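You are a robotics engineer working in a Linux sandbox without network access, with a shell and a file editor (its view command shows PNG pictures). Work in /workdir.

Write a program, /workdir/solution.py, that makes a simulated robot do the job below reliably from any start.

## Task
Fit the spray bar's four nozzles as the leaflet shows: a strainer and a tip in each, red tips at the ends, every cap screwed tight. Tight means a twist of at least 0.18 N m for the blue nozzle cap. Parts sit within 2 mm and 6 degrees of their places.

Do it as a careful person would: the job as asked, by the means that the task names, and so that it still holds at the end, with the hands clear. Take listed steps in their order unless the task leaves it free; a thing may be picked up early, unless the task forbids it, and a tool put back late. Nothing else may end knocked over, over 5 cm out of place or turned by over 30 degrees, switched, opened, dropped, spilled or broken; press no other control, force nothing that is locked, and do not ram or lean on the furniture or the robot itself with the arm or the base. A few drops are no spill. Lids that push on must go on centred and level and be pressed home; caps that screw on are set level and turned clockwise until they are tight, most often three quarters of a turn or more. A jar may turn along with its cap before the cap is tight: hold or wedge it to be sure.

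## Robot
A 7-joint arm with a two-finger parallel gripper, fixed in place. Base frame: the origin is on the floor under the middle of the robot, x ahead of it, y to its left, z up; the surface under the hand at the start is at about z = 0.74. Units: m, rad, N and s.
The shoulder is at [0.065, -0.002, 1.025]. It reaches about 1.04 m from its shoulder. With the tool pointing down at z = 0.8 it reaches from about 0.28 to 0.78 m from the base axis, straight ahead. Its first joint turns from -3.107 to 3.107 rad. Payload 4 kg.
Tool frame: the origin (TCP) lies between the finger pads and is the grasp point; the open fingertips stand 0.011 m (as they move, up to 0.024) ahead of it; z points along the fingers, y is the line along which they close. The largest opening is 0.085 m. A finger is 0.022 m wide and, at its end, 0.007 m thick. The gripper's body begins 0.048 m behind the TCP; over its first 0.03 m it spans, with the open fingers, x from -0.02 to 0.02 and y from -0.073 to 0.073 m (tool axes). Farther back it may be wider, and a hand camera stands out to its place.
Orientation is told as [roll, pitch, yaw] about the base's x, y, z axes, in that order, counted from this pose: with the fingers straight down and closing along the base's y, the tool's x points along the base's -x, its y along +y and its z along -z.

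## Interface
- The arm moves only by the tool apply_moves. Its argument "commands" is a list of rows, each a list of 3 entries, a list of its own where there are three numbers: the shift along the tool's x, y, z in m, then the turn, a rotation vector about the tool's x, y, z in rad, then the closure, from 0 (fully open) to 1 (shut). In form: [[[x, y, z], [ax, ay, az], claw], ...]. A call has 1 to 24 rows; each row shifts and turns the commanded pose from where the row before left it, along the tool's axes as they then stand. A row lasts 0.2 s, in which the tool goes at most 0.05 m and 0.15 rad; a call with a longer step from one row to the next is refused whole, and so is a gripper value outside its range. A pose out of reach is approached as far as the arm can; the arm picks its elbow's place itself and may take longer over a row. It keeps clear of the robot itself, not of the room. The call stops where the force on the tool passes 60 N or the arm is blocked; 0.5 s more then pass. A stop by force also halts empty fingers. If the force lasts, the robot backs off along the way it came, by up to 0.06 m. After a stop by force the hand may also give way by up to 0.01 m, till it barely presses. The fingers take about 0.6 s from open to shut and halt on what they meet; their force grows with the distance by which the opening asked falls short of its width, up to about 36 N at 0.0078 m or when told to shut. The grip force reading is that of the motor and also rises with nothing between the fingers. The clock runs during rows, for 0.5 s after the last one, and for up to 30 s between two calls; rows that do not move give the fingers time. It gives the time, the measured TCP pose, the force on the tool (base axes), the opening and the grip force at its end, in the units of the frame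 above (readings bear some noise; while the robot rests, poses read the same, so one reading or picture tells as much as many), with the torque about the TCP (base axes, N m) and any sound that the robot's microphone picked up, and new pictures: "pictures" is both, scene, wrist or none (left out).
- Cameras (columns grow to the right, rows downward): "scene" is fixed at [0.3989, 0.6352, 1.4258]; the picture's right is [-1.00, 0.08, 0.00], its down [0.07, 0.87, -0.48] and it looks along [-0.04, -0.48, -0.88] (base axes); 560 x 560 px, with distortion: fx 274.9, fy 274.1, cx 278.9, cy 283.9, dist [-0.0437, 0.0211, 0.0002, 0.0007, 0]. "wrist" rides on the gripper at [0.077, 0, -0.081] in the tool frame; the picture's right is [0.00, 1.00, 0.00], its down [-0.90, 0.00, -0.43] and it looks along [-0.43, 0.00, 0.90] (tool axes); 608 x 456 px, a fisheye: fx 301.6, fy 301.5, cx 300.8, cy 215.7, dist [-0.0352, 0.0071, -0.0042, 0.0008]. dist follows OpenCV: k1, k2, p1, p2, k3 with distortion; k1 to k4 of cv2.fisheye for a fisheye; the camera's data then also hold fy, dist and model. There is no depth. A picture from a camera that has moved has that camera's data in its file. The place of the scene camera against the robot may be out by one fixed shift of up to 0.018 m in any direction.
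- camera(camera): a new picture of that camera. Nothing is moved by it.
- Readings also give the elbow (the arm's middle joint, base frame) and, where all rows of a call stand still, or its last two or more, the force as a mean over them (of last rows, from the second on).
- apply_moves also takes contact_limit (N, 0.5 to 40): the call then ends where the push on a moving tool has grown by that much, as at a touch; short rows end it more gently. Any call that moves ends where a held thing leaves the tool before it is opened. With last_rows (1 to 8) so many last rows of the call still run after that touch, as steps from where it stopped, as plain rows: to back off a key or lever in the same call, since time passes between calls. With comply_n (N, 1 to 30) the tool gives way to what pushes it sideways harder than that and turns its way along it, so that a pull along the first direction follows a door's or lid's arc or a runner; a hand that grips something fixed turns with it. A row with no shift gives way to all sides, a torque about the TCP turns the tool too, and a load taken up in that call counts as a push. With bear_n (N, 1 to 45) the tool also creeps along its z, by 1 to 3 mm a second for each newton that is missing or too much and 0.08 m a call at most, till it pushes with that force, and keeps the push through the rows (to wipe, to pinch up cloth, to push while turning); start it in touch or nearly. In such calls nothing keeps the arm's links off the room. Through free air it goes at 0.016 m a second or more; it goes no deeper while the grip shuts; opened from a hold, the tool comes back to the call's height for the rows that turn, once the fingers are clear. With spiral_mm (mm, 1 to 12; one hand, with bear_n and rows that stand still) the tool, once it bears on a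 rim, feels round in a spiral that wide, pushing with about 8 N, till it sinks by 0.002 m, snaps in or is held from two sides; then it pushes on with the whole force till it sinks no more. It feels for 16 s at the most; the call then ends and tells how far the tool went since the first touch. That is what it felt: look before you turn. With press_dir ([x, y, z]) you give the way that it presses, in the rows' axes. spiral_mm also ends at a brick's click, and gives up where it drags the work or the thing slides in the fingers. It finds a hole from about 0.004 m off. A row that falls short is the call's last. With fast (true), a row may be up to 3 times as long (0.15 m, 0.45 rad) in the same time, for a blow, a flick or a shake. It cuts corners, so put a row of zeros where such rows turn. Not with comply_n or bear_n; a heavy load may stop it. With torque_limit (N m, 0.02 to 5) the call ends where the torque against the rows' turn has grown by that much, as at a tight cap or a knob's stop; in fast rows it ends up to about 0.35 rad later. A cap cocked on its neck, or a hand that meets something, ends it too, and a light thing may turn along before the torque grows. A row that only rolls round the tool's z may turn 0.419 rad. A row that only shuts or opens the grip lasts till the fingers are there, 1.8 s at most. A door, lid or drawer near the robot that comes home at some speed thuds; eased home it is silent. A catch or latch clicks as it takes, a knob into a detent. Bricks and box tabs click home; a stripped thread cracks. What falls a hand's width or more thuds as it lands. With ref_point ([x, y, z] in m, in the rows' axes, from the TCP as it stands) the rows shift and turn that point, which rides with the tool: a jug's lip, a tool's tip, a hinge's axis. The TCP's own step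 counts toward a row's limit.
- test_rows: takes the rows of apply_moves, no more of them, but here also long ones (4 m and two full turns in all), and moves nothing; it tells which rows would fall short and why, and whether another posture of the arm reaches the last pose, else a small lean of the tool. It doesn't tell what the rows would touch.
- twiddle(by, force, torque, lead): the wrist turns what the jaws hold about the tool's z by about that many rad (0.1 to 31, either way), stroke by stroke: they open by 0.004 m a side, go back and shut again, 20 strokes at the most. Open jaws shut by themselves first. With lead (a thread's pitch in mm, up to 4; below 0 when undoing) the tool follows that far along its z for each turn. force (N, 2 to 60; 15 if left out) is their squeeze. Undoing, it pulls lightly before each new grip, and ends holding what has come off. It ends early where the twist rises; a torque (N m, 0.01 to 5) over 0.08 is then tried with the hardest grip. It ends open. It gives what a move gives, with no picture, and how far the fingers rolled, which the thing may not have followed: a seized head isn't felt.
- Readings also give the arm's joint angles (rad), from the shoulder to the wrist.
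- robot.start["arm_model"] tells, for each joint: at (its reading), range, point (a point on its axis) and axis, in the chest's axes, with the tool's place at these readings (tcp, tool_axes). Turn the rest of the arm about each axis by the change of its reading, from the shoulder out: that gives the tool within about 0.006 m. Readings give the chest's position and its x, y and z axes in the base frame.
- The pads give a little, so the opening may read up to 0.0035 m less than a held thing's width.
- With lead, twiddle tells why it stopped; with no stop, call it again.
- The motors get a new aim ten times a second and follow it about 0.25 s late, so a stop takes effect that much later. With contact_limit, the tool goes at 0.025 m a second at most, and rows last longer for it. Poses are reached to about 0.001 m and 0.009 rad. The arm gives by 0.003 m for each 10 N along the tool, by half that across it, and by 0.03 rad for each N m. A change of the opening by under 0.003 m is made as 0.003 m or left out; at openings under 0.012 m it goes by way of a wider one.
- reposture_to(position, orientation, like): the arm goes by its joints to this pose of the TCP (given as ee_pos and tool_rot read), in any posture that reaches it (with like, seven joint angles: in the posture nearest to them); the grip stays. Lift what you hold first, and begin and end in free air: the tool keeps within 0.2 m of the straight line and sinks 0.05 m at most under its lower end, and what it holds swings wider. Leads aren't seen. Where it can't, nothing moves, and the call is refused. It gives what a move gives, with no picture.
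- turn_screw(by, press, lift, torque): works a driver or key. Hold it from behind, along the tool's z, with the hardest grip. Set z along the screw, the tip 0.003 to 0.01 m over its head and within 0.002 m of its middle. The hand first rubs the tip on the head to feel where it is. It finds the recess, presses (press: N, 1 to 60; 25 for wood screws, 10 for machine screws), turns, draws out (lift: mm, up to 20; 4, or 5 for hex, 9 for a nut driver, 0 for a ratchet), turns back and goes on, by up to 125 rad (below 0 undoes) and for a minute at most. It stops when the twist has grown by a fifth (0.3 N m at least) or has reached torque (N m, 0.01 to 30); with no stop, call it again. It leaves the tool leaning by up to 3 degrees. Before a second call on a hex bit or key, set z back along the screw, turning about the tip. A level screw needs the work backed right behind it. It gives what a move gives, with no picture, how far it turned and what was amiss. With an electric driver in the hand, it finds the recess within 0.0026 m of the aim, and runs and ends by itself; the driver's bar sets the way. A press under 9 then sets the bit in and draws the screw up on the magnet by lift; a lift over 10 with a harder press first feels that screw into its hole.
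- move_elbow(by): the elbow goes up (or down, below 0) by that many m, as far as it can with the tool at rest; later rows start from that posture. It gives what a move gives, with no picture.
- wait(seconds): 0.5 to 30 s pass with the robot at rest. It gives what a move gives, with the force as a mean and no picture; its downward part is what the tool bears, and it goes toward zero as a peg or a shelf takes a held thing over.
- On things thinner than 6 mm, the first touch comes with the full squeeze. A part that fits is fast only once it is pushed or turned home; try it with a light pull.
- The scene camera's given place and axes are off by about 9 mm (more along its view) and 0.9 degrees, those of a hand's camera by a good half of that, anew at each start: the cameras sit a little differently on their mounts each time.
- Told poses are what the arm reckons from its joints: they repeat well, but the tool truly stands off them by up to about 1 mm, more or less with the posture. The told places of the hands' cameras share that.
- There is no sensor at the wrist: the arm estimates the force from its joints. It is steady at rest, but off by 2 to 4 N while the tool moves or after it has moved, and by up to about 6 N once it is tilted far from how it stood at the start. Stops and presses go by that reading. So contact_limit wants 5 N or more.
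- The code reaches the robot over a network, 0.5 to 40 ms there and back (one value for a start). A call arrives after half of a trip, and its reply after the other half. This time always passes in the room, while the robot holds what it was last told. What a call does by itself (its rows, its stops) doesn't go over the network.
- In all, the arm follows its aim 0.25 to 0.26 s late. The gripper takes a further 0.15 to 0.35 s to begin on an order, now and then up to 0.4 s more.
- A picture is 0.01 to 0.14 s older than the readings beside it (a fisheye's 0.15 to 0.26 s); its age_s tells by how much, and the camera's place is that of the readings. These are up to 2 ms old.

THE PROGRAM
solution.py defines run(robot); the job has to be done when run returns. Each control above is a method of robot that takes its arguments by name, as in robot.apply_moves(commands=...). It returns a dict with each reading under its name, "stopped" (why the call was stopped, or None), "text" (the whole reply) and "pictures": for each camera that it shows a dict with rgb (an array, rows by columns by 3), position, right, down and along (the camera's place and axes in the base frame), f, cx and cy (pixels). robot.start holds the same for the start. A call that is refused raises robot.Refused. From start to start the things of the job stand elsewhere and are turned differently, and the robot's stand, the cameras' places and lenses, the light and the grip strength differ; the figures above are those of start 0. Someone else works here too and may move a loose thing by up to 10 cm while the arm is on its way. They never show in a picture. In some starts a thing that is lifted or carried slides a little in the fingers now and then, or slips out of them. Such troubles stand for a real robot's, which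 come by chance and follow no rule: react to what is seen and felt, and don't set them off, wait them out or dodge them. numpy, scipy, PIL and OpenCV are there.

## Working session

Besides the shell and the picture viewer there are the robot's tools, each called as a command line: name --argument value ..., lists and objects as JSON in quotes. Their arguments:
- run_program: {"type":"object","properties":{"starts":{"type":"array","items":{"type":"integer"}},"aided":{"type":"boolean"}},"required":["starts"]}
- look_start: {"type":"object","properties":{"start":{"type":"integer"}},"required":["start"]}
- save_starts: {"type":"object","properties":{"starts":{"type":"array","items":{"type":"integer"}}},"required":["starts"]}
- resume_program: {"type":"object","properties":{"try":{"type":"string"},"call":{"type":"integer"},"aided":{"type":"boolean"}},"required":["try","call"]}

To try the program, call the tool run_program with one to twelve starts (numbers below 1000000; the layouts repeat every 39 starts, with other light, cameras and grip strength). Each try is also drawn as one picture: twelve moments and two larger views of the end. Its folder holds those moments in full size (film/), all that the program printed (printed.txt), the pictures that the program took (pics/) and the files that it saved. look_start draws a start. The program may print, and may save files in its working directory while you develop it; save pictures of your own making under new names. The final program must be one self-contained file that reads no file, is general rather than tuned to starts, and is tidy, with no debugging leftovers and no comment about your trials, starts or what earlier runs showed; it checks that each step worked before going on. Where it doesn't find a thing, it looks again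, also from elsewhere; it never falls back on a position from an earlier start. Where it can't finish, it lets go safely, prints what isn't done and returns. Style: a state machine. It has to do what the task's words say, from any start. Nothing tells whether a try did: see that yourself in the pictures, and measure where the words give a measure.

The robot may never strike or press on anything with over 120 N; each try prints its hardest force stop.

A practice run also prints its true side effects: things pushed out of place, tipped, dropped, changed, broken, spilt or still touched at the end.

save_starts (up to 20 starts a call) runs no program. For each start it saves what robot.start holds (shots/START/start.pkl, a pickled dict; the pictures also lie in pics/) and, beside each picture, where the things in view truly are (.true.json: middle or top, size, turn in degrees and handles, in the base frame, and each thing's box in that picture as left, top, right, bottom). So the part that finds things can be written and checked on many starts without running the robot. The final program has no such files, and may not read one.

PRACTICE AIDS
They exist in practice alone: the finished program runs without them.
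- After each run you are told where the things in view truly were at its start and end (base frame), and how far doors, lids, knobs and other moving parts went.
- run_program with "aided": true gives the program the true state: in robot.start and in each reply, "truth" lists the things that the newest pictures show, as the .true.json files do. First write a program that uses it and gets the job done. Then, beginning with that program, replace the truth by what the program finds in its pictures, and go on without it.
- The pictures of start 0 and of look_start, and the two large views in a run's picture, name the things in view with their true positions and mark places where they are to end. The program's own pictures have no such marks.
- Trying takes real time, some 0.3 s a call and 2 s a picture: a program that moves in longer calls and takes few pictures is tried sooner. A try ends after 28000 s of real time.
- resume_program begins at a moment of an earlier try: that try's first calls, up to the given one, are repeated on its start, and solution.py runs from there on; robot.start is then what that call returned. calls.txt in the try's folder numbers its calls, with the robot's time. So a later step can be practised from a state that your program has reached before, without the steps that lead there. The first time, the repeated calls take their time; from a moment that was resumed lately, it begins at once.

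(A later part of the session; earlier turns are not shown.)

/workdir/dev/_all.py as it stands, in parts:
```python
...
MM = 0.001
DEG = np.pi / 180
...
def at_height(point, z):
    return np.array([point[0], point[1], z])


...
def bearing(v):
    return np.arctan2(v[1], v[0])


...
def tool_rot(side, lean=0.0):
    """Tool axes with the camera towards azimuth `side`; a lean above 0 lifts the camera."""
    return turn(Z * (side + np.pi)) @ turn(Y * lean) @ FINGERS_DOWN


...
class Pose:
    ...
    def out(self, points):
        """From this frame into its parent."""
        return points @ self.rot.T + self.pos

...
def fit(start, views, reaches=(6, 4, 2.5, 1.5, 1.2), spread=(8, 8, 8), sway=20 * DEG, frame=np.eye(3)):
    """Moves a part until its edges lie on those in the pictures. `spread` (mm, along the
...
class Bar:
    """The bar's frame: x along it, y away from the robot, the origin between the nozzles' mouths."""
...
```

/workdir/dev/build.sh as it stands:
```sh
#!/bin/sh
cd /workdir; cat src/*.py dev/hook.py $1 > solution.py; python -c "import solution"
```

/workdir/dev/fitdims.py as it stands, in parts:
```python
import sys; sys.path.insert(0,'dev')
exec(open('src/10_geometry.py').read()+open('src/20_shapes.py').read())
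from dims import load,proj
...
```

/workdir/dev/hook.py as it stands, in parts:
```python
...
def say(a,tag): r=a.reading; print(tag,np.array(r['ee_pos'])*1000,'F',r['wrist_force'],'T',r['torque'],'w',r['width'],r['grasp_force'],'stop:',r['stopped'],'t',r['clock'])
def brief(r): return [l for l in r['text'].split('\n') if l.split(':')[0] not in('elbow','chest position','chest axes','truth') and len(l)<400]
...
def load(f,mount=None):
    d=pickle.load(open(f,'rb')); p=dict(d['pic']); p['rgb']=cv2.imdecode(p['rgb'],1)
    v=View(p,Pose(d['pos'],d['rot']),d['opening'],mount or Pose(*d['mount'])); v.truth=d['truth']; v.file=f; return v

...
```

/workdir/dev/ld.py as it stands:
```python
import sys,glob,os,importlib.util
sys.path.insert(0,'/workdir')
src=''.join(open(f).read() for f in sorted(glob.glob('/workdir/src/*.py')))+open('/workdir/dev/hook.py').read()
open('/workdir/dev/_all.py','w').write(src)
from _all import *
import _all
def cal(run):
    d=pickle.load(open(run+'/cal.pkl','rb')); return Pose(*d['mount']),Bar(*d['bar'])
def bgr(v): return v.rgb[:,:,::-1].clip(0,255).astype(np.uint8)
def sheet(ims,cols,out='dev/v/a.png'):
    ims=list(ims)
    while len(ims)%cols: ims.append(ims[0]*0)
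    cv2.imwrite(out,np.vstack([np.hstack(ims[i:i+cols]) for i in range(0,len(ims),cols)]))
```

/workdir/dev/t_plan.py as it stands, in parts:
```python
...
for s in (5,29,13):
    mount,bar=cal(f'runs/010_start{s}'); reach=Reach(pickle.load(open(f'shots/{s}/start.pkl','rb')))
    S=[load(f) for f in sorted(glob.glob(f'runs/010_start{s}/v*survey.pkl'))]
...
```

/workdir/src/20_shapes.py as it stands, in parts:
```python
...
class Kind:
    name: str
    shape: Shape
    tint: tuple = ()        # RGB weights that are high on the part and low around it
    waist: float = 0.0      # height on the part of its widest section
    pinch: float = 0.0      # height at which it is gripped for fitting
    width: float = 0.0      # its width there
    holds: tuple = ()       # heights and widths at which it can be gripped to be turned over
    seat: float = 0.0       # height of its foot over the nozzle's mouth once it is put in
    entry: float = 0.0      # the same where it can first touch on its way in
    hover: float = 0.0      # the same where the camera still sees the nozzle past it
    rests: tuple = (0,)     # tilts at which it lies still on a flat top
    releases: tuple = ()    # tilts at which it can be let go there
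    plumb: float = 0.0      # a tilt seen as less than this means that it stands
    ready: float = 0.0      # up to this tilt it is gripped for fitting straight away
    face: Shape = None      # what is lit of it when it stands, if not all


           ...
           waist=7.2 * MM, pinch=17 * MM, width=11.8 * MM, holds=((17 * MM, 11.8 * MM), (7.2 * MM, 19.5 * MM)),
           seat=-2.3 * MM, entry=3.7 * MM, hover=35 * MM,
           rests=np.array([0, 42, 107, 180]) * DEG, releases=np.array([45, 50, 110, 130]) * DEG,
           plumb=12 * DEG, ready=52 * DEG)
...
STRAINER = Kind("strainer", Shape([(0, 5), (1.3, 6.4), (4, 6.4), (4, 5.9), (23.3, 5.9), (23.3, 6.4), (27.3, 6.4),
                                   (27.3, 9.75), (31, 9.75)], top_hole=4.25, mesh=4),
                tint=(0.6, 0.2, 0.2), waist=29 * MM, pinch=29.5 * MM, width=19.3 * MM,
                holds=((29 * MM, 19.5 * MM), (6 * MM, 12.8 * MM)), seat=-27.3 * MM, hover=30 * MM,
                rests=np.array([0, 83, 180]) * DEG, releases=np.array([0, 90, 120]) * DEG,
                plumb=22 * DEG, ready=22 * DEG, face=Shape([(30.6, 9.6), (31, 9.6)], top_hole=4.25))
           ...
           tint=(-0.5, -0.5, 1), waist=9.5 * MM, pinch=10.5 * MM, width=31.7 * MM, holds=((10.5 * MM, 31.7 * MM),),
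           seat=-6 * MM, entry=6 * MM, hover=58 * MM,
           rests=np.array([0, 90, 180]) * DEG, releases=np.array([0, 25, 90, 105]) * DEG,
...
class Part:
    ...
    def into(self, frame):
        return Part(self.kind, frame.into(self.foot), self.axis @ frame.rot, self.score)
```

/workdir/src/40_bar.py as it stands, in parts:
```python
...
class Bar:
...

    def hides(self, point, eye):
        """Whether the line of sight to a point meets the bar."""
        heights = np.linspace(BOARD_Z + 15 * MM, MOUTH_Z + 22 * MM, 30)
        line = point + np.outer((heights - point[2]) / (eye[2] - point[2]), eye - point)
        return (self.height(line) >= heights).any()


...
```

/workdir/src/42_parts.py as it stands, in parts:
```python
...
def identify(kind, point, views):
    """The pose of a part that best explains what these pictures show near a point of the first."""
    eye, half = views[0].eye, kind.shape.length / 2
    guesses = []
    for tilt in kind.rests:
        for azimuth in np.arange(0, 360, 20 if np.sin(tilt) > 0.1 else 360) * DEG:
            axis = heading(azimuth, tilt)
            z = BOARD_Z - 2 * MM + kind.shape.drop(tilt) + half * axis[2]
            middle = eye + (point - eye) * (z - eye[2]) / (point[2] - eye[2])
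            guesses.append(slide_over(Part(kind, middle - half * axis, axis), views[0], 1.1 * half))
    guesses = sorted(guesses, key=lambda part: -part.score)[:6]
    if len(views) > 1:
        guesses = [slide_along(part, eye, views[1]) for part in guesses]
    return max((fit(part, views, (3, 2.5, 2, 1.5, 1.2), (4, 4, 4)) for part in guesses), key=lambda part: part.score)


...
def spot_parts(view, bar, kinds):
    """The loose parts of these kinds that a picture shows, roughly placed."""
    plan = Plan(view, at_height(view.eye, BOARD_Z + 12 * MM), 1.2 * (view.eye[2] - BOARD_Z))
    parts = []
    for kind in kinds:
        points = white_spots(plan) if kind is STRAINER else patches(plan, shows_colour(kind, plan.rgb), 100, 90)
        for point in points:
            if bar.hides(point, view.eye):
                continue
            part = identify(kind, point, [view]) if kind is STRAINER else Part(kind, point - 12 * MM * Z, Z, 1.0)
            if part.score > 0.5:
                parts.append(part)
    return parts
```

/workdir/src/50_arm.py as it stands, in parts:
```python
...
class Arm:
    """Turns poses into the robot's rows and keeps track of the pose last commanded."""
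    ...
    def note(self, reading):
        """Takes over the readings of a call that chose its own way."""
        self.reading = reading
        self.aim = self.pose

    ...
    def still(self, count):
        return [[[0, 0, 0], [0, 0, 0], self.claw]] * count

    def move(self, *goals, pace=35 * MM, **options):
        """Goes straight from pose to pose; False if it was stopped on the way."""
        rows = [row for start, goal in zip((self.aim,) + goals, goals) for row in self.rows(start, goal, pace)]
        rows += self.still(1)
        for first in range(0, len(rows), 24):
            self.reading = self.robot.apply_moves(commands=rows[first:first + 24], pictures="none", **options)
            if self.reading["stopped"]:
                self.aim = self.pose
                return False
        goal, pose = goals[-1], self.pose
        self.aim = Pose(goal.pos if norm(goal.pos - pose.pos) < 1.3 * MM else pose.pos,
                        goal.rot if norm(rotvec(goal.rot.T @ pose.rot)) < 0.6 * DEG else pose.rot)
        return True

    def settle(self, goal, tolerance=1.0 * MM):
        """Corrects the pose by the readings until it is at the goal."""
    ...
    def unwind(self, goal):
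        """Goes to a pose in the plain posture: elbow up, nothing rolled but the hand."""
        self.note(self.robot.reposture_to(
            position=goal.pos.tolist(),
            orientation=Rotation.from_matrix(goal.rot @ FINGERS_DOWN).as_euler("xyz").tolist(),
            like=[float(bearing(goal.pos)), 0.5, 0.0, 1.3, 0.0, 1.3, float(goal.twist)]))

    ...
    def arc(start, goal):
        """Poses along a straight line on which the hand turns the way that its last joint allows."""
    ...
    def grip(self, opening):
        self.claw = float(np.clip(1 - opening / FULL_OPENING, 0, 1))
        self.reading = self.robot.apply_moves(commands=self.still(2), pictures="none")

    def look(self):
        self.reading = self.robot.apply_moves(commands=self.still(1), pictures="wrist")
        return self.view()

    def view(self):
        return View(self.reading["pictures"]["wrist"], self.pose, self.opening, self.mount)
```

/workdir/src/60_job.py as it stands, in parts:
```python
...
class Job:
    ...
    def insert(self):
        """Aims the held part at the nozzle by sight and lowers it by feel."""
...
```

View /workdir/runs/011_start5/film.png

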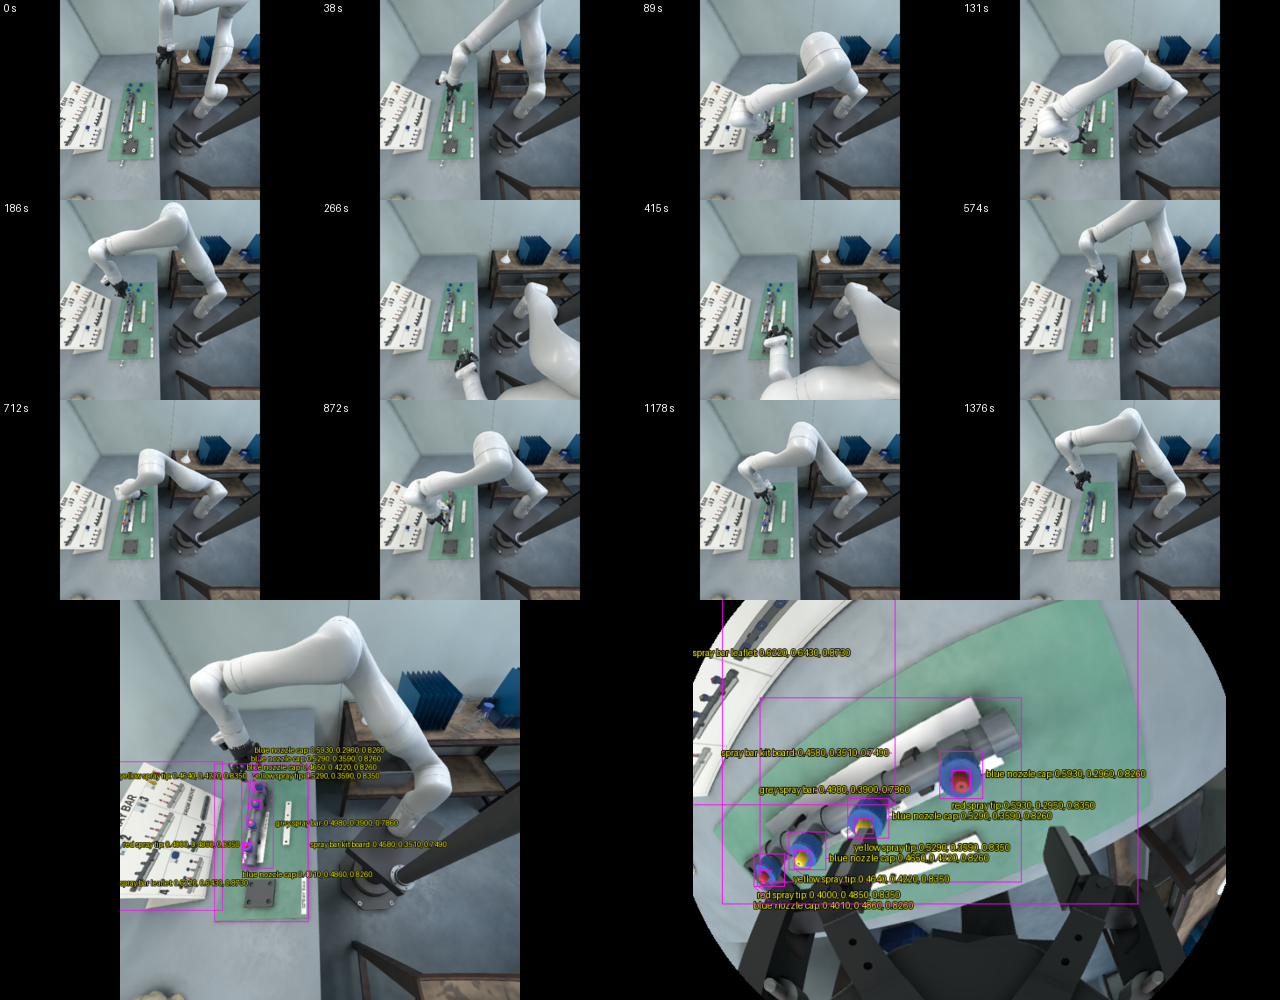

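```bash
cd /workdir && ls -la --time-style=full-iso runs/011_start5/{solution.py,film.png,v001*,v118*} runs/011_start0/{v001*,film.png} | cut -c30-; f(){ grep -v -E "^== .*(next_step|search|check|pick|inspect)$" | sed -E "s/stopped in row ([0-9]+): the force on the tool changed.*got/CONTACT/; s/'(ee_pos|tool_rot|wrist_force|mean force|width|grasp_force)[^']*', //g; s/; the commanded pose is now the measured one//" | cut -c1-250; }; echo 5; sed -n '/cap1 inspect/,$p' runs/011_start5/printed.txt | f | grep -v -E "measured|hover|free cap" ; echo 0;  sed -n '/cap0 inspect/,$p' runs/011_start0/printed.txt | f | grep -v -E "measured|hover|free cap" | head -60; echo; grep -h -E "held|lowered|spiral|Setback|SOUND" runs/011_start0/printed.txt runs/011_start29/printed.txt | f | grep -v "the nozzle is not" | cut -c1-130 | awk 'NR<=24 || NR>50' | head -56
```

```text
880 1970-01-01 00:00:00.000000000 +0000 runs/011_start0/film.png
588 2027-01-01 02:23:24.483157937 +0000 runs/011_start0/v001_find_bar.pkl
904 1970-01-01 00:00:00.000000000 +0000 runs/011_start5/film.png
602 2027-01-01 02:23:22.863508283 +0000 runs/011_start5/solution.py
091 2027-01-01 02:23:23.645891507 +0000 runs/011_start5/v001_find_bar.pkl
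987 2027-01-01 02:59:30.583456627 +0000 runs/011_start5/v118_tighten.pkl
5
   grasp twist 4 lean 0 h 10.5 shift 0.0 spare 14 room 25.0 land None
   gripped cap foot [-0.32  0.09 29.4 ] tilt 179.8 az -45 sc 0.87 0.0316
   held v101 [ 0.05 -0.03  0.01] 0.76 free [-1.21  0.08  1.92] [-1.02 -0.55] 0.86 ('true', array([-0.13,  0.35, -0.1 ]), 0)
== 928s c493 v101 cap1 insert
   held v102 [ 0.14 -0.06  0.01] 0.68 free [-1.25 -0.01  2.  ] [-1.23  0.44] 0.79 ('true', array([0.08, 0.58, 0.5 ]), 0)
   target yellow tip foot [463.63 423.27 824.18] tilt 0.0 az 66 sc 0.96 [true-est [ 0.37 -0.27 -0.68] T0] [-0.38  0.92 20.55]
   aimed [-0.17  0.29  8.87]
   lowered [ 0.03  0.39 -0.03] CONTACT [0.3, -0.1, 0.8]
   spiralled [ 1.98  0.74 -5.22] stopped in row 3: it sank and bears again, or is held from two sides [-0.4, 0.2, 0.9]
   seated cap foot [463.66 422.32 820.68] tilt 0.0 az 141 sc 0.83 [true-est [1.34 0.68 1.92] T0] [-0.36 -0.02 -5.95]
== 954s c505 v103 cap1 tighten
   twiddle ['clock: 1025.5', 'torque: [0.03, -0.14, -0.21]', 'joint angles: [1.026, 0.852, 0.438, 1.269, -0.372, 1.096, -2.251]', 'fingers rolled: 14.992', 'strokes: 6']
   twiddle ['clock: 1063.9', 'torque: [-0.02, 0.1, -0.16]', 'joint angles: [0.742, 0.841, -0.12, 1.243, 0.096, 1.066, -0.326]', 'fingers rolled: 3.84', 'strokes: 4', 'stopped: the twist at the wrist rose to the torque asked for']
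   tight cap foot [463.56 422.32 815.24] tilt 0.8 az 4 sc 0.78 [true-est [1.3  0.67 1.37] T0]
   grasp twist -5 lean 12 h 10.5 shift 1.0 spare 14 room 17.0 land None
   gripped cap foot [-3.55  0.02 29.27] tilt 168.1 az -0 sc 0.86 0.0313
   held v108 [-0.42 -0.08  0.01] 0.81 free [-1.51 -0.09  1.57] [-0.49  0.3 ] 0.87 ('true', array([ 0.78,  0.37, -0.11]), 0)
== 1091s c530 v108 cap2 insert
   held v109 [-0.44 -0.06  0.01] 0.63 free [-2.05  0.04  2.31] [-2.81  0.4 ] 0.74 ('true', array([0.12, 0.49, 0.46]), 0)
   target yellow tip foot [528.82 360.09 824.26] tilt 0.0 az 6 sc 0.71 [true-est [ 1.18 -0.09 -0.76] T0] [ 0.57  0.78 20.63]
   aimed [-0.5  -0.08  9.  ]
   lowered [-0.37 -0.13 -4.  ] CONTACT [0.0, 1.0, 0.8]
   seated cap foot [527.93 359.39 820.66] tilt 0.0 az -3 sc 0.73 [true-est [ 1.07 -0.39  1.94] T0] [-0.32  0.08 -5.97]
== 1106s c541 v110 cap2 tighten
   twiddle ['clock: 1177.7', 'torque: [-0.18, 0.06, -0.13]', 'joint angles: [0.89, 0.869, 0.468, 1.246, -0.382, 1.108, -2.229]', 'fingers rolled: 14.992', 'strokes: 6']
   twiddle ['clock: 1216.1', 'torque: [0.15, -0.02, -0.24]', 'joint angles: [0.62, 0.843, -0.075, 1.234, 0.075, 1.058, -0.333]', 'fingers rolled: 4.067', 'strokes: 4', 'stopped: the twist at the wrist rose to the torque asked for']
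   tight cap foot [527.52 359.44 815.07] tilt 1.7 az 16 sc 0.68 [true-est [ 1.21 -0.51  1.53] T0]
   grasp twist -0 lean 12 h 10.5 shift 1.0 spare 14 room 25.0 land None
   gripped cap foot [-2.73 -0.33 29.55] tilt 168.1 az 1 sc 0.86 0.0309
   held v115 [-0.23 -0.06  0.01] 0.76 free [-1.44 -0.05  1.74] [-0.32  0.38] 0.83 ('true', array([0.28, 0.7 , 0.09]), 0)
== 1244s c566 v115 cap3 insert
   held v116 [-1.68  0.02 -0.  ] 0.63 free [-1.68 -0.02 -0.06] [-1.86  0.16] 0.67 ('true', array([-0.02,  0.71, -1.82]), 0)
   target red tip foot [592.97 296.43 824.16] tilt 0.0 az 11 sc 0.66 [true-est [ 1.03 -0.43 -0.66] T0] [ 0.48  0.16 20.54]
   aimed [ 0.16 -0.33  9.  ]
   lowered [-0.12  0.05 -5.5 ] None [-0.8, 0.7, 4.7]
   seated cap foot [591.66 295.8  820.67] tilt 0.0 az 134 sc 0.84 [true-est [1.34 0.2  1.93] T0] [-0.82 -0.47 -5.95]
== 1261s c578 v117 cap3 tighten
   twiddle ['clock: 1332.6', 'torque: [-0.1, -0.06, -0.23]', 'joint angles: [0.721, 0.918, 0.473, 1.129, -0.396, 1.189, -2.244]', 'fingers rolled: 14.992', 'strokes: 6']
   twiddle ['clock: 1370.6', 'torque: [-0.05, -0.14, -0.09]', 'joint angles: [0.478, 0.897, -0.066, 1.112, 0.063, 1.145, -0.229]', 'fingers rolled: 3.857', 'strokes: 4', 'stopped: the twist at the wrist rose to the torque asked for']
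   tight cap foot [591.86 296.32 815.6 ] tilt 2.0 az -121 sc 0.57 [true-est [ 1.31 -0.05  1.  ] T0]
== 1373s c586 v118 [] finish
All four nozzles are fitted and their caps are tight.
0
   grasp twist -37 lean 0 h 10.5 shift 0.0 spare 14 room 18.0 land None
Setback: the cap is not where it was
== 424s c275 v63 cap0 recover
   grasp twist 7 lean 0 h 10.5 shift 0.0 spare 14 room 25.0 land None
   gripped cap foot [-0.13  0.34 30.01] tilt 179.7 az 0 sc 0.84 0.0317
   held v68 [-0.16  0.24  0.01] 0.74 free [-1.51  0.22  2.05] [-0.36  0.28] 0.87 ('true', array([ 0.17,  0.46, -0.51]), 0)
== 456s c297 v68 cap0 insert
   held v69 [-0.17  0.25  0.01] 0.69 free [-1.42  0.28  1.87] [-2.95 -0.12] 0.83 ('true', array([-0.59,  0.64, -0.42]), 0)
   target red tip foot [446.05 389.38 823.89] tilt 0.0 az 16 sc 0.98 [true-est [-0.05 -0.38 -0.39] T0] [ 1.21  0.7  20.52]
   aimed [0.37 0.13 9.11]
   lowered [ 0.07  0.33 -0.39] CONTACT [-1.0, -1.1, -0.5]
   spiralled [-0.68 -0.46 -3.89] stopped in row 3: it sank and bears again, or is held from two sides [-0.4, -0.7, 0.8]
   seated cap foot [444.57 388.3  820.51] tilt 0.0 az -91 sc 0.85 [true-est [0.43 0.7  2.09] T0] [-0.27 -0.38 -5.87]
== 483s c311 v70 cap0 tighten
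   twiddle ['clock: 553.0', 'torque: [0.04, -0.08, 0.15]', 'joint angles: [1.0, 0.777, 0.391, 1.415, -0.333, 1.023, -2.25]', 'fingers rolled: 14.992', 'strokes: 6']
   twiddle ['clock: 581.6', 'torque: [0.15, -0.2, 0.06]', 'joint angles: [0.988, 0.768, 0.361, 1.428, -0.305, 1.0, -2.075]', 'fingers rolled: 3.351', 'strokes: 3', 'stopped: the twist at the wrist rose to the torque asked for']
   tight cap foot [444.81 388.9  816.86] tilt 0.7 az -106 sc 0.78 [true-est [ 0.22  0.21 -0.26] T0]
   grasp twist -2 lean 0 h 10.5 shift 0.0 spare 14 room 25.0 land None
   gripped cap foot [ 0.21 -0.25 29.31] tilt 179.7 az 63 sc 0.75 0.0304
   held v75 [0.06 0.21 0.01] 0.77 free [-1.48  0.24  2.29] [-0.43 -0.02] 0.91 ('true', array([-0.37,  0.12, -0.11]), 0)
== 611s c336 v75 cap1 insert
   held v76 [0.02 0.21 0.01] 0.66 free [-1.4   0.25  2.17] [-2.79 -0.06] 0.81 ('true', array([ 0.31, -0.08, -0.11]), 0)
   target yellow tip foot [508.73 324.85 823.9 ] tilt 0.0 az -13 sc 0.93 [true-est [ 0.27  0.15 -0.4 ] T0] [ 0.77  0.33 20.53]
   aimed [ 0.23 -0.32  9.21]
   lowered [-0.87 -0.52 -3.49] CONTACT [-1.3, 0.7, -1.5]
   seated cap foot [507.17 323.87 820.44] tilt 0.0 az 120 sc 0.76 [true-est [0.83 0.13 2.16] T0] [-0.8  -0.66 -5.93]
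== 628s c348 v77 cap1 tighten
   twiddle ['clock: 700.8', 'torque: [-0.05, -0.15, 0.16]', 'joint angles: [0.906, 0.801, 0.499, 1.401, -0.394, 1.044, -2.197]', 'fingers rolled: 14.992', 'strokes: 6']
   twiddle ['clock: 729.0', 'torque: [0.22, -0.05, 0.09]', 'joint angles: [0.873, 0.796, 0.443, 1.395, -0.353, 1.04, -2.018]', 'fingers rolled: 3.351', 'strokes: 3', 'stopped: the twist at the wrist rose to the torque asked for']
   tight cap foot [507.7  324.84 816.45] tilt 3.7 az -92 sc 0.73 [true-est [ 0.32 -0.23  0.17] T0]
   grasp twist -27 lean 0 h 10.5 shift 0.0 spare 14 room 13.8 land None
   gripped cap foot [ 0.31 -0.25 29.46] tilt 179.7 az -117 sc 0.83 0.0317
   held v82 [0.06 0.18 0.01] 0.71 free [-1.08  0.22  1.76] [-0.19  0.04] 0.81 ('true', array([ 0.02, -0.09,  0.24]), 0)
== 759s c376 v82 cap2 insert
   held v83 [0.01 0.23 0.01] 0.63 free [-1.27  0.36  1.92] [-2.38 -0.39] 0.71 ('true', array([ 0.33,  0.21, -0.25]), 0)
   target yellow tip foot [571.54 259.96 824.06] tilt 0.0 az -36 sc 0.96 [true-est [ 0.46  0.04 -0.56] T0] [ 0.45 -0.41 20.68]
   aimed [-0.31 -0.24  9.07]
   lowered [ 0.29  0.06 -0.23] CONTACT [-0.5, 1.2, -2.4]
   spiralled [-0.71  0.3  -4.43] stopped in row 3: it sank and bears again, or is held from two sides [-1.1, 1.3, -1.5]
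   seated cap foot [570.28 259.93 820.54] tilt 0.0 az -39 sc 0.78 [true-est [0.72 0.07 2.06] T0] [-0.81 -0.44 -5.83]
== 784s c387 v84 cap2 tighten
   twiddle ['clock: 858.5', 'torque: [0.13, -0.21, 0.21]', 'joint angles: [0.721, 0.846, 0.504, 1.302, -0.429, 1.112, -2.178]', 'fingers rolled: 14.992', 'strokes: 6']
   twiddle ['clock: 896.2', 'torque: [-0.03, -0.04, 0.22]', 'joint angles: [0.45, 0.812, -0.028, 1.293, 0.012, 1.045, -0.372]', 'fingers rolled: 4.014', 'strokes: 4', 'stopped: the twist at the wrist rose to the torque asked for']
   tight cap foot [570.34 260.08 814.89] tilt 0.9 az -105 sc 0.68 [true-est [0.7  0.07 1.71] T0]
   grasp twist 7 lean 22 h 10.5 shift 1.9 spare 14 room 25.0 land None
   gripped cap foot [-5.95  0.18 29.58] tilt 157.9 az -0 sc 0.85 0.0317
   held v91 [-1.46  0.19  0.  ] 0.88 free [-1.93  0.16  0.65] [0.14 0.2 ] 0.89 ('true', array([-1.23,  0.32, -0.01]), 0)
== 947s c426 v91 cap3 insert
   held v92 [-1.82  0.14  0.01] 0.57 free [-3.39  0.35  2.3 ] [-1.81  1.27] 0.69 ('true', array([-1.03,  0.33,  0.17]), 0)
   target red tip foot [635.11 196.4  823.97] tilt 0.0 az -8 sc 0.20 [true-est [-0.11 -0.4  -0.47] T0] [ 0.9   0.18 20.6 ]
Setback: the nozzle is not to be seen where it was
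== 953s c430 v92 cap3 recover
== 954s c431 v92 cap3 insert
   held v93 [-1.77  0.17  0.01] 0.58 free [-3.13  0.33  1.97] [-1.37  1.54] 0.67 ('true', array([-0.57,  0.37, -0.72]), 0)
   target red tip foot [635.09 196.44 823.97] tilt 0.0 az -8 sc 0.21 [true-est [-0.09 -0.44 -0.47] T0] [ 0.88  0.22 20.6 ]
Setback: the nozzle is not to be seen where it was
== 957s c435 v93 cap3 recover
== 958s c436 v93 cap3 insert
   held v94 [-1.77  0.15  0.  ] 0.58 free [-3.38  0.36  2.28] [-1.94  1.27] 0.70 ('true', array([-1.24,  0.35, -0.99]), 0)
   target red tip foot [634.95 196.46 823.97] tilt 0.0 az -8 sc 0.20 [true-est [ 0.05 -0.46 -0.47] T0] [ 0.74  0.24 20.6 ]

   held v16 [-0.11  0.16 -0.  ] 0.80 free [-0.89  0.14  1.13] [2.99 2.92] 0.83 ('true', array([ 0.44, -0.49, -0.32]), 2)
   held v17 [-0.25  0.19  0.  ] 0.57 free [-1.06  0.12  1.15] [1.18 3.34] 0.63 ('true', array([ 0.17, -0.48, -0.02]), 2)
   lowered [  0.4   -0.11 -26.5 ] CONTACT [0.4, -0.5, -0.2]
   held v22 [-0.33  0.19  0.  ] 0.86 free [-1.26  0.22  1.27] [-0.44 -1.29] 0.89 ('true', array([-0.18,  0.77, -0.16]), 0)
   held v23 [-0.34  0.19  0.  ] 0.48 free [-0.91  0.19  0.8 ] [-0.26 -0.39] 0.48 ('true', array([-0.05,  0.25, -0.06]), 0)
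   lowered [  0.52  -0.31 -25.84] CONTACT [-0.8, 0.5, -0.2]
   held v28 [0.49 0.17 0.  ] 0.78 free [-1.33  0.23  2.51] [2.83 1.04] 0.83 ('true', array([-0.41,  0.23, -0.08]), 1)
   held v29 [0.37 0.21 0.  ] 0.52 free [-1.02  0.09  1.94] [-2.81  0.34] 0.60 ('true', array([-0.17,  0.55,  0.52]), 1)
   lowered [ -0.13   0.05 -25.95] CONTACT [-0.2, 0.3, -1.0]
   held v34 [-0.09  0.13  0.  ] 0.81 free [-1.22  0.13  1.53] [ 1.38 -1.25] 0.83 ('true', array([-0.59,  0.3 , -0.08]), 1)
   held v35 [-0.17  0.2   0.  ] 0.62 free [-1.62  0.09  1.99] [-1.77  1.96] 0.72 ('true', array([-0.72,  0.18,  0.22]), 1)
   lowered [  0.08   0.39 -25.86] CONTACT [-1.5, 0.7, 1.0]
   held v40 [ 0.21  0.25 -0.  ] 0.90 free [ 0.33 -0.15 -0.14] [-0.22  4.08] 0.97 ('true', array([0.11, 0.14, 0.28]), 2)
   held v41 [ 0.27 -0.01  0.  ] 0.95 free [ 0.09 -0.09  0.26] [0.04 0.89] 0.94 ('true', array([-0.01,  0.59,  0.99]), 2)
   lowered [ 0.43  0.6  -1.69] None [-1.4, -0.2, 3.5]
   held v46 [ 0.08 -0.04  0.  ] 0.94 free [-0.12 -0.25  0.16] [0.48 1.95] 0.96 ('true', array([-0.14, -0.62, -0.1 ]), 1)
   held v47 [ 0.13 -0.03  0.  ] 0.74 free [0.08 0.03 0.04] [-0.27 -0.88] 0.76 ('true', array([-0.53,  0.03,  0.  ]), 2)
   lowered [ 0.5   0.37 -1.97] None [1.4, 0.9, 3.0]
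   held v52 [0.04 0.16 0.  ] 0.93 free [-0.07  0.06  0.26] [-0.25  1.45] 0.94 ('true', array([-0.35, -0.13,  0.05]), 1)
   held v53 [-0.05  0.22 -0.  ] 0.88 free [-0.01  0.16 -0.01] [-0.45  2.1 ] 0.88 ('true', array([-0.4 ,  0.03,  0.64]), 1)
   lowered [ 0.61  0.13 -1.83] None [-0.2, 0.2, 1.9]
   held v58 [0.35 0.07 0.  ] 0.96 free [0.3  0.18 0.14] [-0.15 -0.74] 0.97 ('true', array([ 0.15, -0.14,  0.22]), 1)
   held v59 [0.39 0.12 0.  ] 0.96 free [0.2  0.2  0.36] [-0.35 -0.28] 0.97 ('true', array([0.13, 0.3 , 0.52]), 1)
   lowered [ 1.21  0.62 -1.65] None [-0.8, 0.8, 3.2]
   held v22 [-0.02  0.02  0.  ] 0.73 free [-1.27 -0.13  1.46] [ 1.19 -0.87] 0.77 ('true', array([-0.44, -0.73,  0.29]), 1)
   held v23 [-0.17  0.12 -0.  ] 0.66 free [-0.88  0.01  0.79] [0.58 2.45] 0.66 ('true', array([-0.5 , -0.22,  0.48]), 1)
   lowered [  0.83  -0.04 -25.9 ] CONTACT [0.4, -0.3, 2.3]
   held v28 [-0.43  0.06  0.  ] 0.63 free [-2.31 -0.08  2.2 ] [ 2.01 -1.86] 0.71 ('true', array([ 0.19, -0.15,  0.21]), 1)
   held v29 [-0.66  0.11  0.  ] 0.46 free [-1.08  0.07  0.41] [0.93 0.63] 0.45 ('true', array([-0.62, -0.95,  0.91]), 1)
   lowered [  0.37   0.67 -25.68] CONTACT [0.9, 1.5, 2.3]
   held v34 [-0.08  0.04  0.  ] 0.56 free [-0.16  0.17  0.22] [-1.69 -3.65] 0.57 ('true', array([-0.18, -0.52,  0.07]), 1)
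   held v35 [-0.23 -0.02  0.  ] 0.46 free [-0.31  0.35 -0.55] [ 6.23 -6.76] 0.48 ('true', array([-0.15, -0.82,  0.47]), 1)
   lowered [  0.21  -0.06 -25.82] CONTACT [-1.5, 1.4, 2.1]
   held v40 [0.11 0.1  0.  ] 0.89 free [-0.3   0.25  0.74] [-1.06 -1.04] 0.86 ('true', array([-0.15,  0.23,  0.36]), 2)
   held v41 [0.11 0.05 0.  ] 0.88 free [-0.34  0.28  0.33] [ 1.11 -1.73] 0.90 ('true', array([-0.32, -0.65,  1.16]), 1)
   lowered [-0.14  0.6  -1.73] None [-0.5, 0.4, 3.6]
   held v46 [0.19 0.09 0.  ] 0.86 free [-0.34  0.03  0.29] [2.57 0.15] 0.93 ('true', array([-0.67,  0.04,  0.36]), 1)
   held v47 [-0.    0.13  0.  ] 0.49 free [-0.27  0.1   0.27] [ 0.87 -1.  ] 0.51 ('true', array([-0.19,  0.06,  0.76]), 1)
   lowered [ 0.8   0.46 -1.63] CONTACT [-0.4, -0.6, 1.3]
   held v52 [0.44 0.07 0.  ] 0.82 free [-0.16 -0.17  0.68] [0.62 1.28] 0.84 ('true', array([-0.07, -0.47,  0.15]), 1)
   held v53 [ 0.28 -0.01  0.  ] 0.58 free [ 0.27 -0.    0.07] [-0.26 -0.29] 0.60 ('true', array([ 0.27, -0.46,  1.15]), 1)
   lowered [ 0.42 -0.7  -1.85] CONTACT [-1.8, 1.0, 1.4]
   held v58 [ 0.45  0.08 -0.  ] 0.94 free [0.26 0.16 0.3 ] [-0.24 -0.41] 0.94 ('true', array([-0.52, -0.12,  0.35]), 2)
   held v59 [0.26 0.14 0.  ] 0.58 free [-0.14  0.07  0.36] [2.29 0.24] 0.59 ('true', array([ 0.26, -0.72,  0.94]), 2)
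   lowered [ 0.04  0.52 -1.84] None [-0.3, 0.5, 3.3]
Setback: the arm was stopped: CONTACT
Setback: the arm was stopped: CONTACT
Setback: the arm was stopped: CONTACT
Setback: the arm was stopped: CONTACT
Setback: the arm was stopped: CONTACT
Setback: the arm was stopped: CONTACT
Setback: the arm was stopped: CONTACT
Setback: the arm was stopped: CONTACT
Setback: the arm was stopped: CONTACT
Setback: the arm was stopped: CONTACT
```

View /workdir/runs/011_start29/film.png

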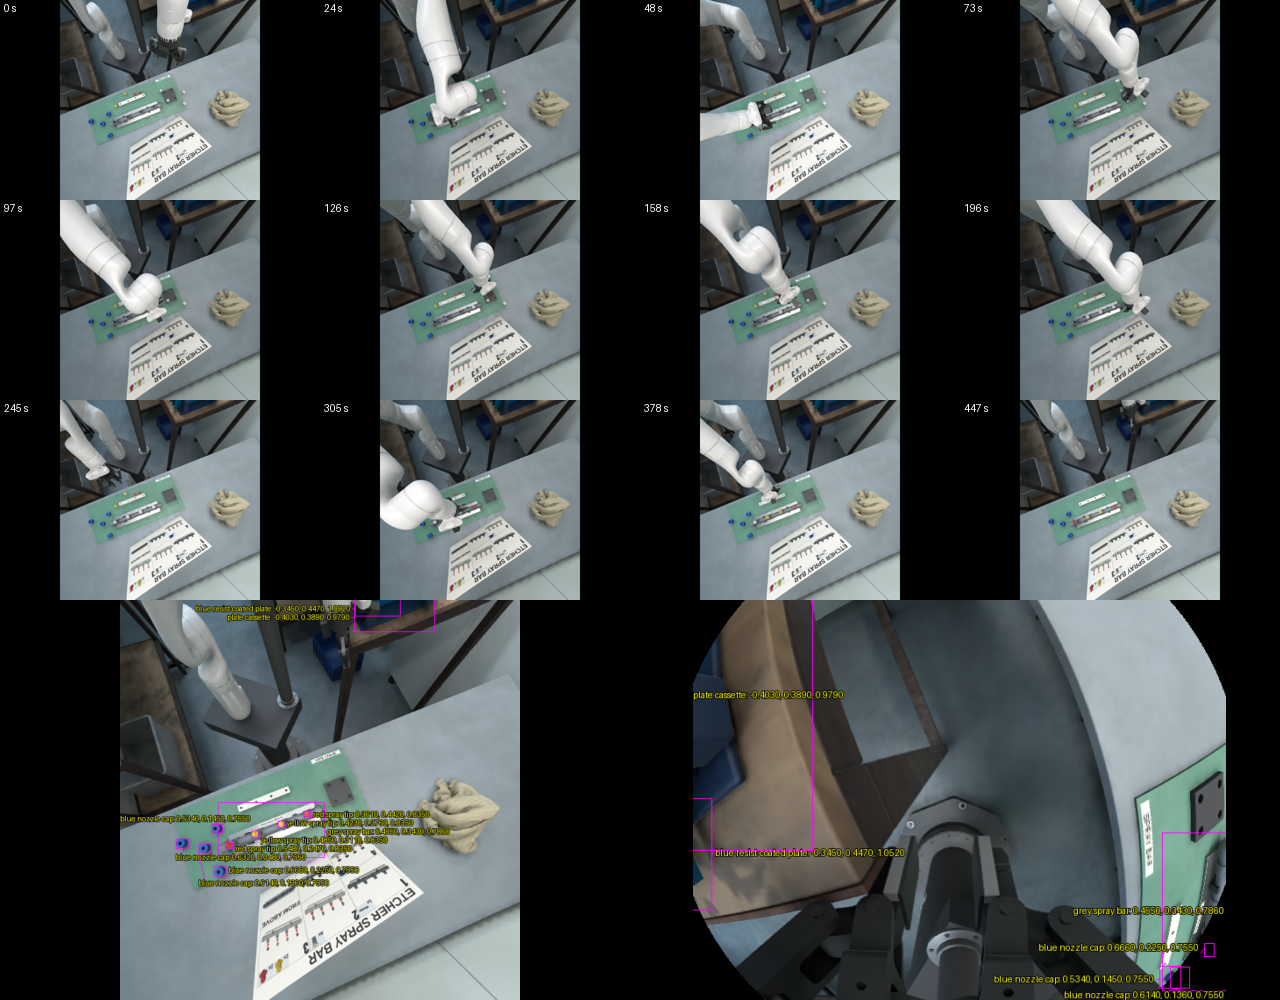

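```bash
cd /workdir && python - <<'E'
import sys; sys.path.insert(0,'dev')
from ld import *
F=sorted(glob.glob('runs/011_start5/v*.pkl')); t0=os.path.getmtime(F[0]); prev=(0,0)
for f in F[8:20]+F[90:105]:
    d=pickle.load(open(f,'rb')); t=os.path.getmtime(f)-t0; print(os.path.basename(f),'%.0f real  %.0f robot'%(t-prev[0],d['clock']-prev[1]),end=' | '); prev=(t,d['clock'])
d=pickle.load(open(F[-1],'rb')); T=d['truth']; print()
for t in (T['things'] if isinstance(T,dict) else T):
    if 'cap' in t['name']: print(t)
if isinstance(T,dict): print({k:v for k,v in T.items() if k!='things'})
# bench in the bar's frame
import json
ims=[]
for s in (0,5,9,13,24,29,33,38):
    st=pickle.load(open(f'shots/{s}/start.pkl','rb')); p=st['pictures']['scene']
    bar=[t for t in json.load(open(f'shots/{s}/pics/000_scene.true.json'))['things'] if 'grey' in t['name']][0]
    B=Bar(np.r_[bar['centre'][:2],.74],bar['yaw']*DEG); u,v=np.meshgrid(np.arange(-.8,.8,.004),np.arange(.5,-.7,-.004)); P=B.frame.out(np.stack([u,v,0*u],-1))
    R=np.array([p['right'],p['down'],p['along']]); K=np.array([[p['f'],0,p['cx']],[0,p['fy'],p['cy']],[0,0,1]])
    uv=cv2.projectPoints((P.reshape(-1,3)-p['position'])@R.T,np.zeros(3),np.zeros(3),K,np.array(p['dist']))[0].reshape(*u.shape,2).astype(np.float32)
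    im=cv2.remap(np.array(p['rgb'])[:,:,::-1],uv[...,0],uv[...,1],cv2.INTER_LINEAR)
    for vv in (-.25,0): cv2.line(im,(0,int((.5-vv)/.004)),(400,int((.5-vv)/.004)),(0,0,255),1)
    b=B.frame.into(np.array([0.065,0,0])); cv2.circle(im,(int((b[0]+.8)/.004),int((.5-b[1])/.004)),4,(255,0,255),-1); cv2.putText(im,str(s),(5,20),0,.7,(0,255,255),2)
    ims.append(im)
sheet(ims,4)
E
```

```text
v009_measure_bar.pkl 51 real  55 robot | v010_survey.pkl 6 real  6 robot | v011_survey.pkl 5 real  4 robot | v012_survey.pkl 6 real  5 robot | v013_inspect.pkl 7 real  6 robot | v014_inspect.pkl 6 real  3 robot | v015_pick.pkl 10 real  11 robot | v016_pick.pkl 7 real  6 robot | v017_insert.pkl 8 real  6 robot | v018_check.pkl 14 real  11 robot | v019_inspect.pkl 5 real  6 robot | v020_inspect.pkl 4 real  3 robot | v091_inspect.pkl 709 real  636 robot | v092_inspect.pkl 2 real  2 robot | v093_pick.pkl 8 real  11 robot | v094_pick.pkl 6 real  6 robot | v095_insert.pkl 9 real  6 robot | v096_check.pkl 56 real  20 robot | v097_tighten.pkl 240 real  101 robot | v098_inspect.pkl 7 real  8 robot | v099_inspect.pkl 3 real  2 robot | v100_pick.pkl 9 real  10 robot | v101_pick.pkl 6 real  5 robot | v102_insert.pkl 10 real  6 robot | v103_check.pkl 59 real  19 robot | v104_tighten.pkl 273 real  112 robot | v105_inspect.pkl 6 real  7 robot | 
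{'name': 'blue nozzle cap', 'centre': [0.401, 0.486, 0.826], 'size': [0.032, 0.032, 0.019], 'yaw': 125.0, 'tilt': 0, 'foot_top_z': [0.816, 0.835]}
{'name': 'blue nozzle cap', 'centre': [0.465, 0.422, 0.826], 'size': [0.032, 0.032, 0.019], 'yaw': -14.0, 'tilt': 0, 'foot_top_z': [0.816, 0.835]}
{'name': 'blue nozzle cap', 'centre': [0.529, 0.359, 0.826], 'size': [0.032, 0.032, 0.019], 'yaw': -24.0, 'tilt': 0, 'foot_top_z': [0.816, 0.835]}
{'name': 'blue nozzle cap', 'centre': [0.593, 0.296, 0.826], 'size': [0.032, 0.032, 0.019], 'yaw': -87.0, 'tilt': 0, 'foot_top_z': [0.816, 0.835]}
```

View /workdir/dev/v/a.png

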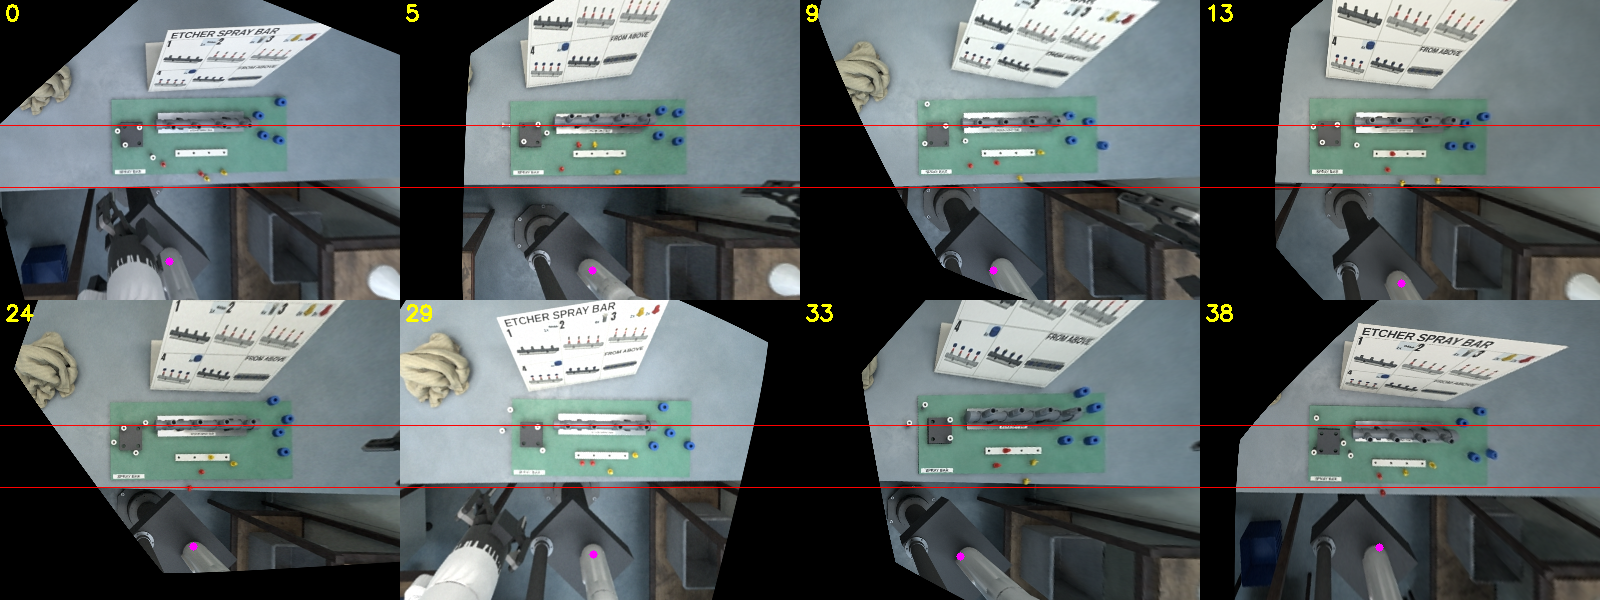

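```bash
cd /workdir && python - <<'E'
s=open('src/20_shapes.py').read()
s=s.replace('''    entry: float = 0.0      # the same where it can first touch on its way in
    hover: float = 0.0      # the same where the camera still sees the nozzle past it
''','''    entry: float = 0.0      # the same where it can first touch on its way in
    inside: float = 0.0     # the same where it is past all that it can catch on
    hover: float = 0.0      # how far back from the mouth the camera still sees the nozzle past it
    follow: float = 0.0     # how much it is aimed at the part under it rather than at the nozzle's axis
''')
s=s.replace("seat=-2.3 * MM, entry=3.7 * MM, hover=35 * MM,","seat=-2.3 * MM, entry=3.7 * MM, inside=0.7 * MM, hover=38 * MM, follow=0.6,")
s=s.replace("rests=np.array([0, 42, 107, 180])","rests=np.array([0, 42, 107])")
s=s.replace("(6 * MM, 12.8 * MM)), seat=-27.3 * MM, hover=30 * MM,","(6 * MM, 12.8 * MM)),\n                seat=-27.3 * MM, inside=-18 * MM, hover=30 * MM,")
s=s.replace("seat=-6 * MM, entry=6 * MM, hover=58 * MM,","seat=-3.8 * MM, entry=4 * MM, inside=-2 * MM, hover=58 * MM, follow=0.1,")
open('src/20_shapes.py','w').write(s)

s=open('src/40_bar.py').read()
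s=s.replace('''    def hides(self''','''    def on_bench(self, point):
        """Whether a point is over the stretch of bench that the kit is laid out on."""
        along, across, _ = self.frame.into(point)
        return abs(along) < 0.56 and -0.275 < across < 0.22

    def hides(self''')
open('src/40_bar.py','w').write(s)

s=open('src/42_parts.py').read()
s=s.replace('''    return max((fit(part, views, (3, 2.5, 2, 1.5, 1.2), (4, 4, 4)) for part in guesses), key=lambda part: part.score)
''','''    parts = [fit(part, views, (3, 2.5, 2, 1.5, 1.2), (4, 4, 4)) for part in guesses]
    return max(parts, key=lambda part: part.score - 0.06 * (part.tilt > 150 * DEG))
''')
old=s[s.index("        for point in points:"):]
s=s.replace(old,'''        for point in points:
            if bar.on_bench(point) and not bar.hides(point, view.eye):
                part = identify(kind, point, [view])
                if part.score > 0.5:
                    parts.append(part)
                elif kind is not STRAINER:
                    parts.append(Part(kind, point - 12 * MM * Z, Z, part.score))
    return parts
''')
open('src/42_parts.py','w').write(s)
E
cat > dev/exp4.py <<'E'
def run(robot):
    a=Arm(robot); p=a.pose; print(p.pos)
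    def yaw():
        a.look(); t=a.reading['truth']; t=t['things'] if isinstance(t,dict) else t
        return [(x['yaw'],x['foot_top_z']) for x in t if 'cap' in x['name'] and abs(x['centre'][0]-.401)<.005],[(x['yaw'],x['centre']) for x in t if 'grey' in x['name']]
    a.claw=1-.046/.085
    g=Pose(np.array([.400,.4856,.8455]),tool_rot(bearing(p.pos)+.6)); a.move(*a.arc(a.aim,Pose(at_height(g.pos,p.pos[2]),g.rot))); a.move(g); a.settle(g,.6*MM); say(a,'at'); print(yaw())
    def roll(d,**k):
        a.reading=robot.apply_moves(commands=[[[0,0,0],[0,0,d],1.0]]+a.still(2),pictures='none',**k); r=a.reading; print('roll',d,'rot %.3f'%r['tool_rot'][2],'T',r['torque'],r['stopped'],[l for l in r['text'].split('\n') if 'sound' in l or 'hear' in l])
    a.grip(0); say(a,'shut')
    for i in range(8):
        roll(.01)
    print(yaw())
    for i in range(3): roll(-.015)
    a.grip(.046); say(a,'open'); print(yaw())
    for T in (.25,.35,.5,.7,1.0,1.5):
        a.note(robot.twiddle(by=3,force=30,torque=T,lead=2)); print(T,[l for l in brief(a.reading) if l.split(':')[0] not in('ee_pos','wrist_force','mean force','joint angles','width','grasp_force')]); print(yaw())
E
dev/build.sh dev/exp4.py; sed -n 474,479p runs/011_start5/calls.txt
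```

```text
474 900.7 s twiddle
475 901.6 s apply_moves
476 902.5 s apply_moves
477 903.3 s apply_moves
478 904.4 s apply_moves
479 908.3 s apply_moves
```

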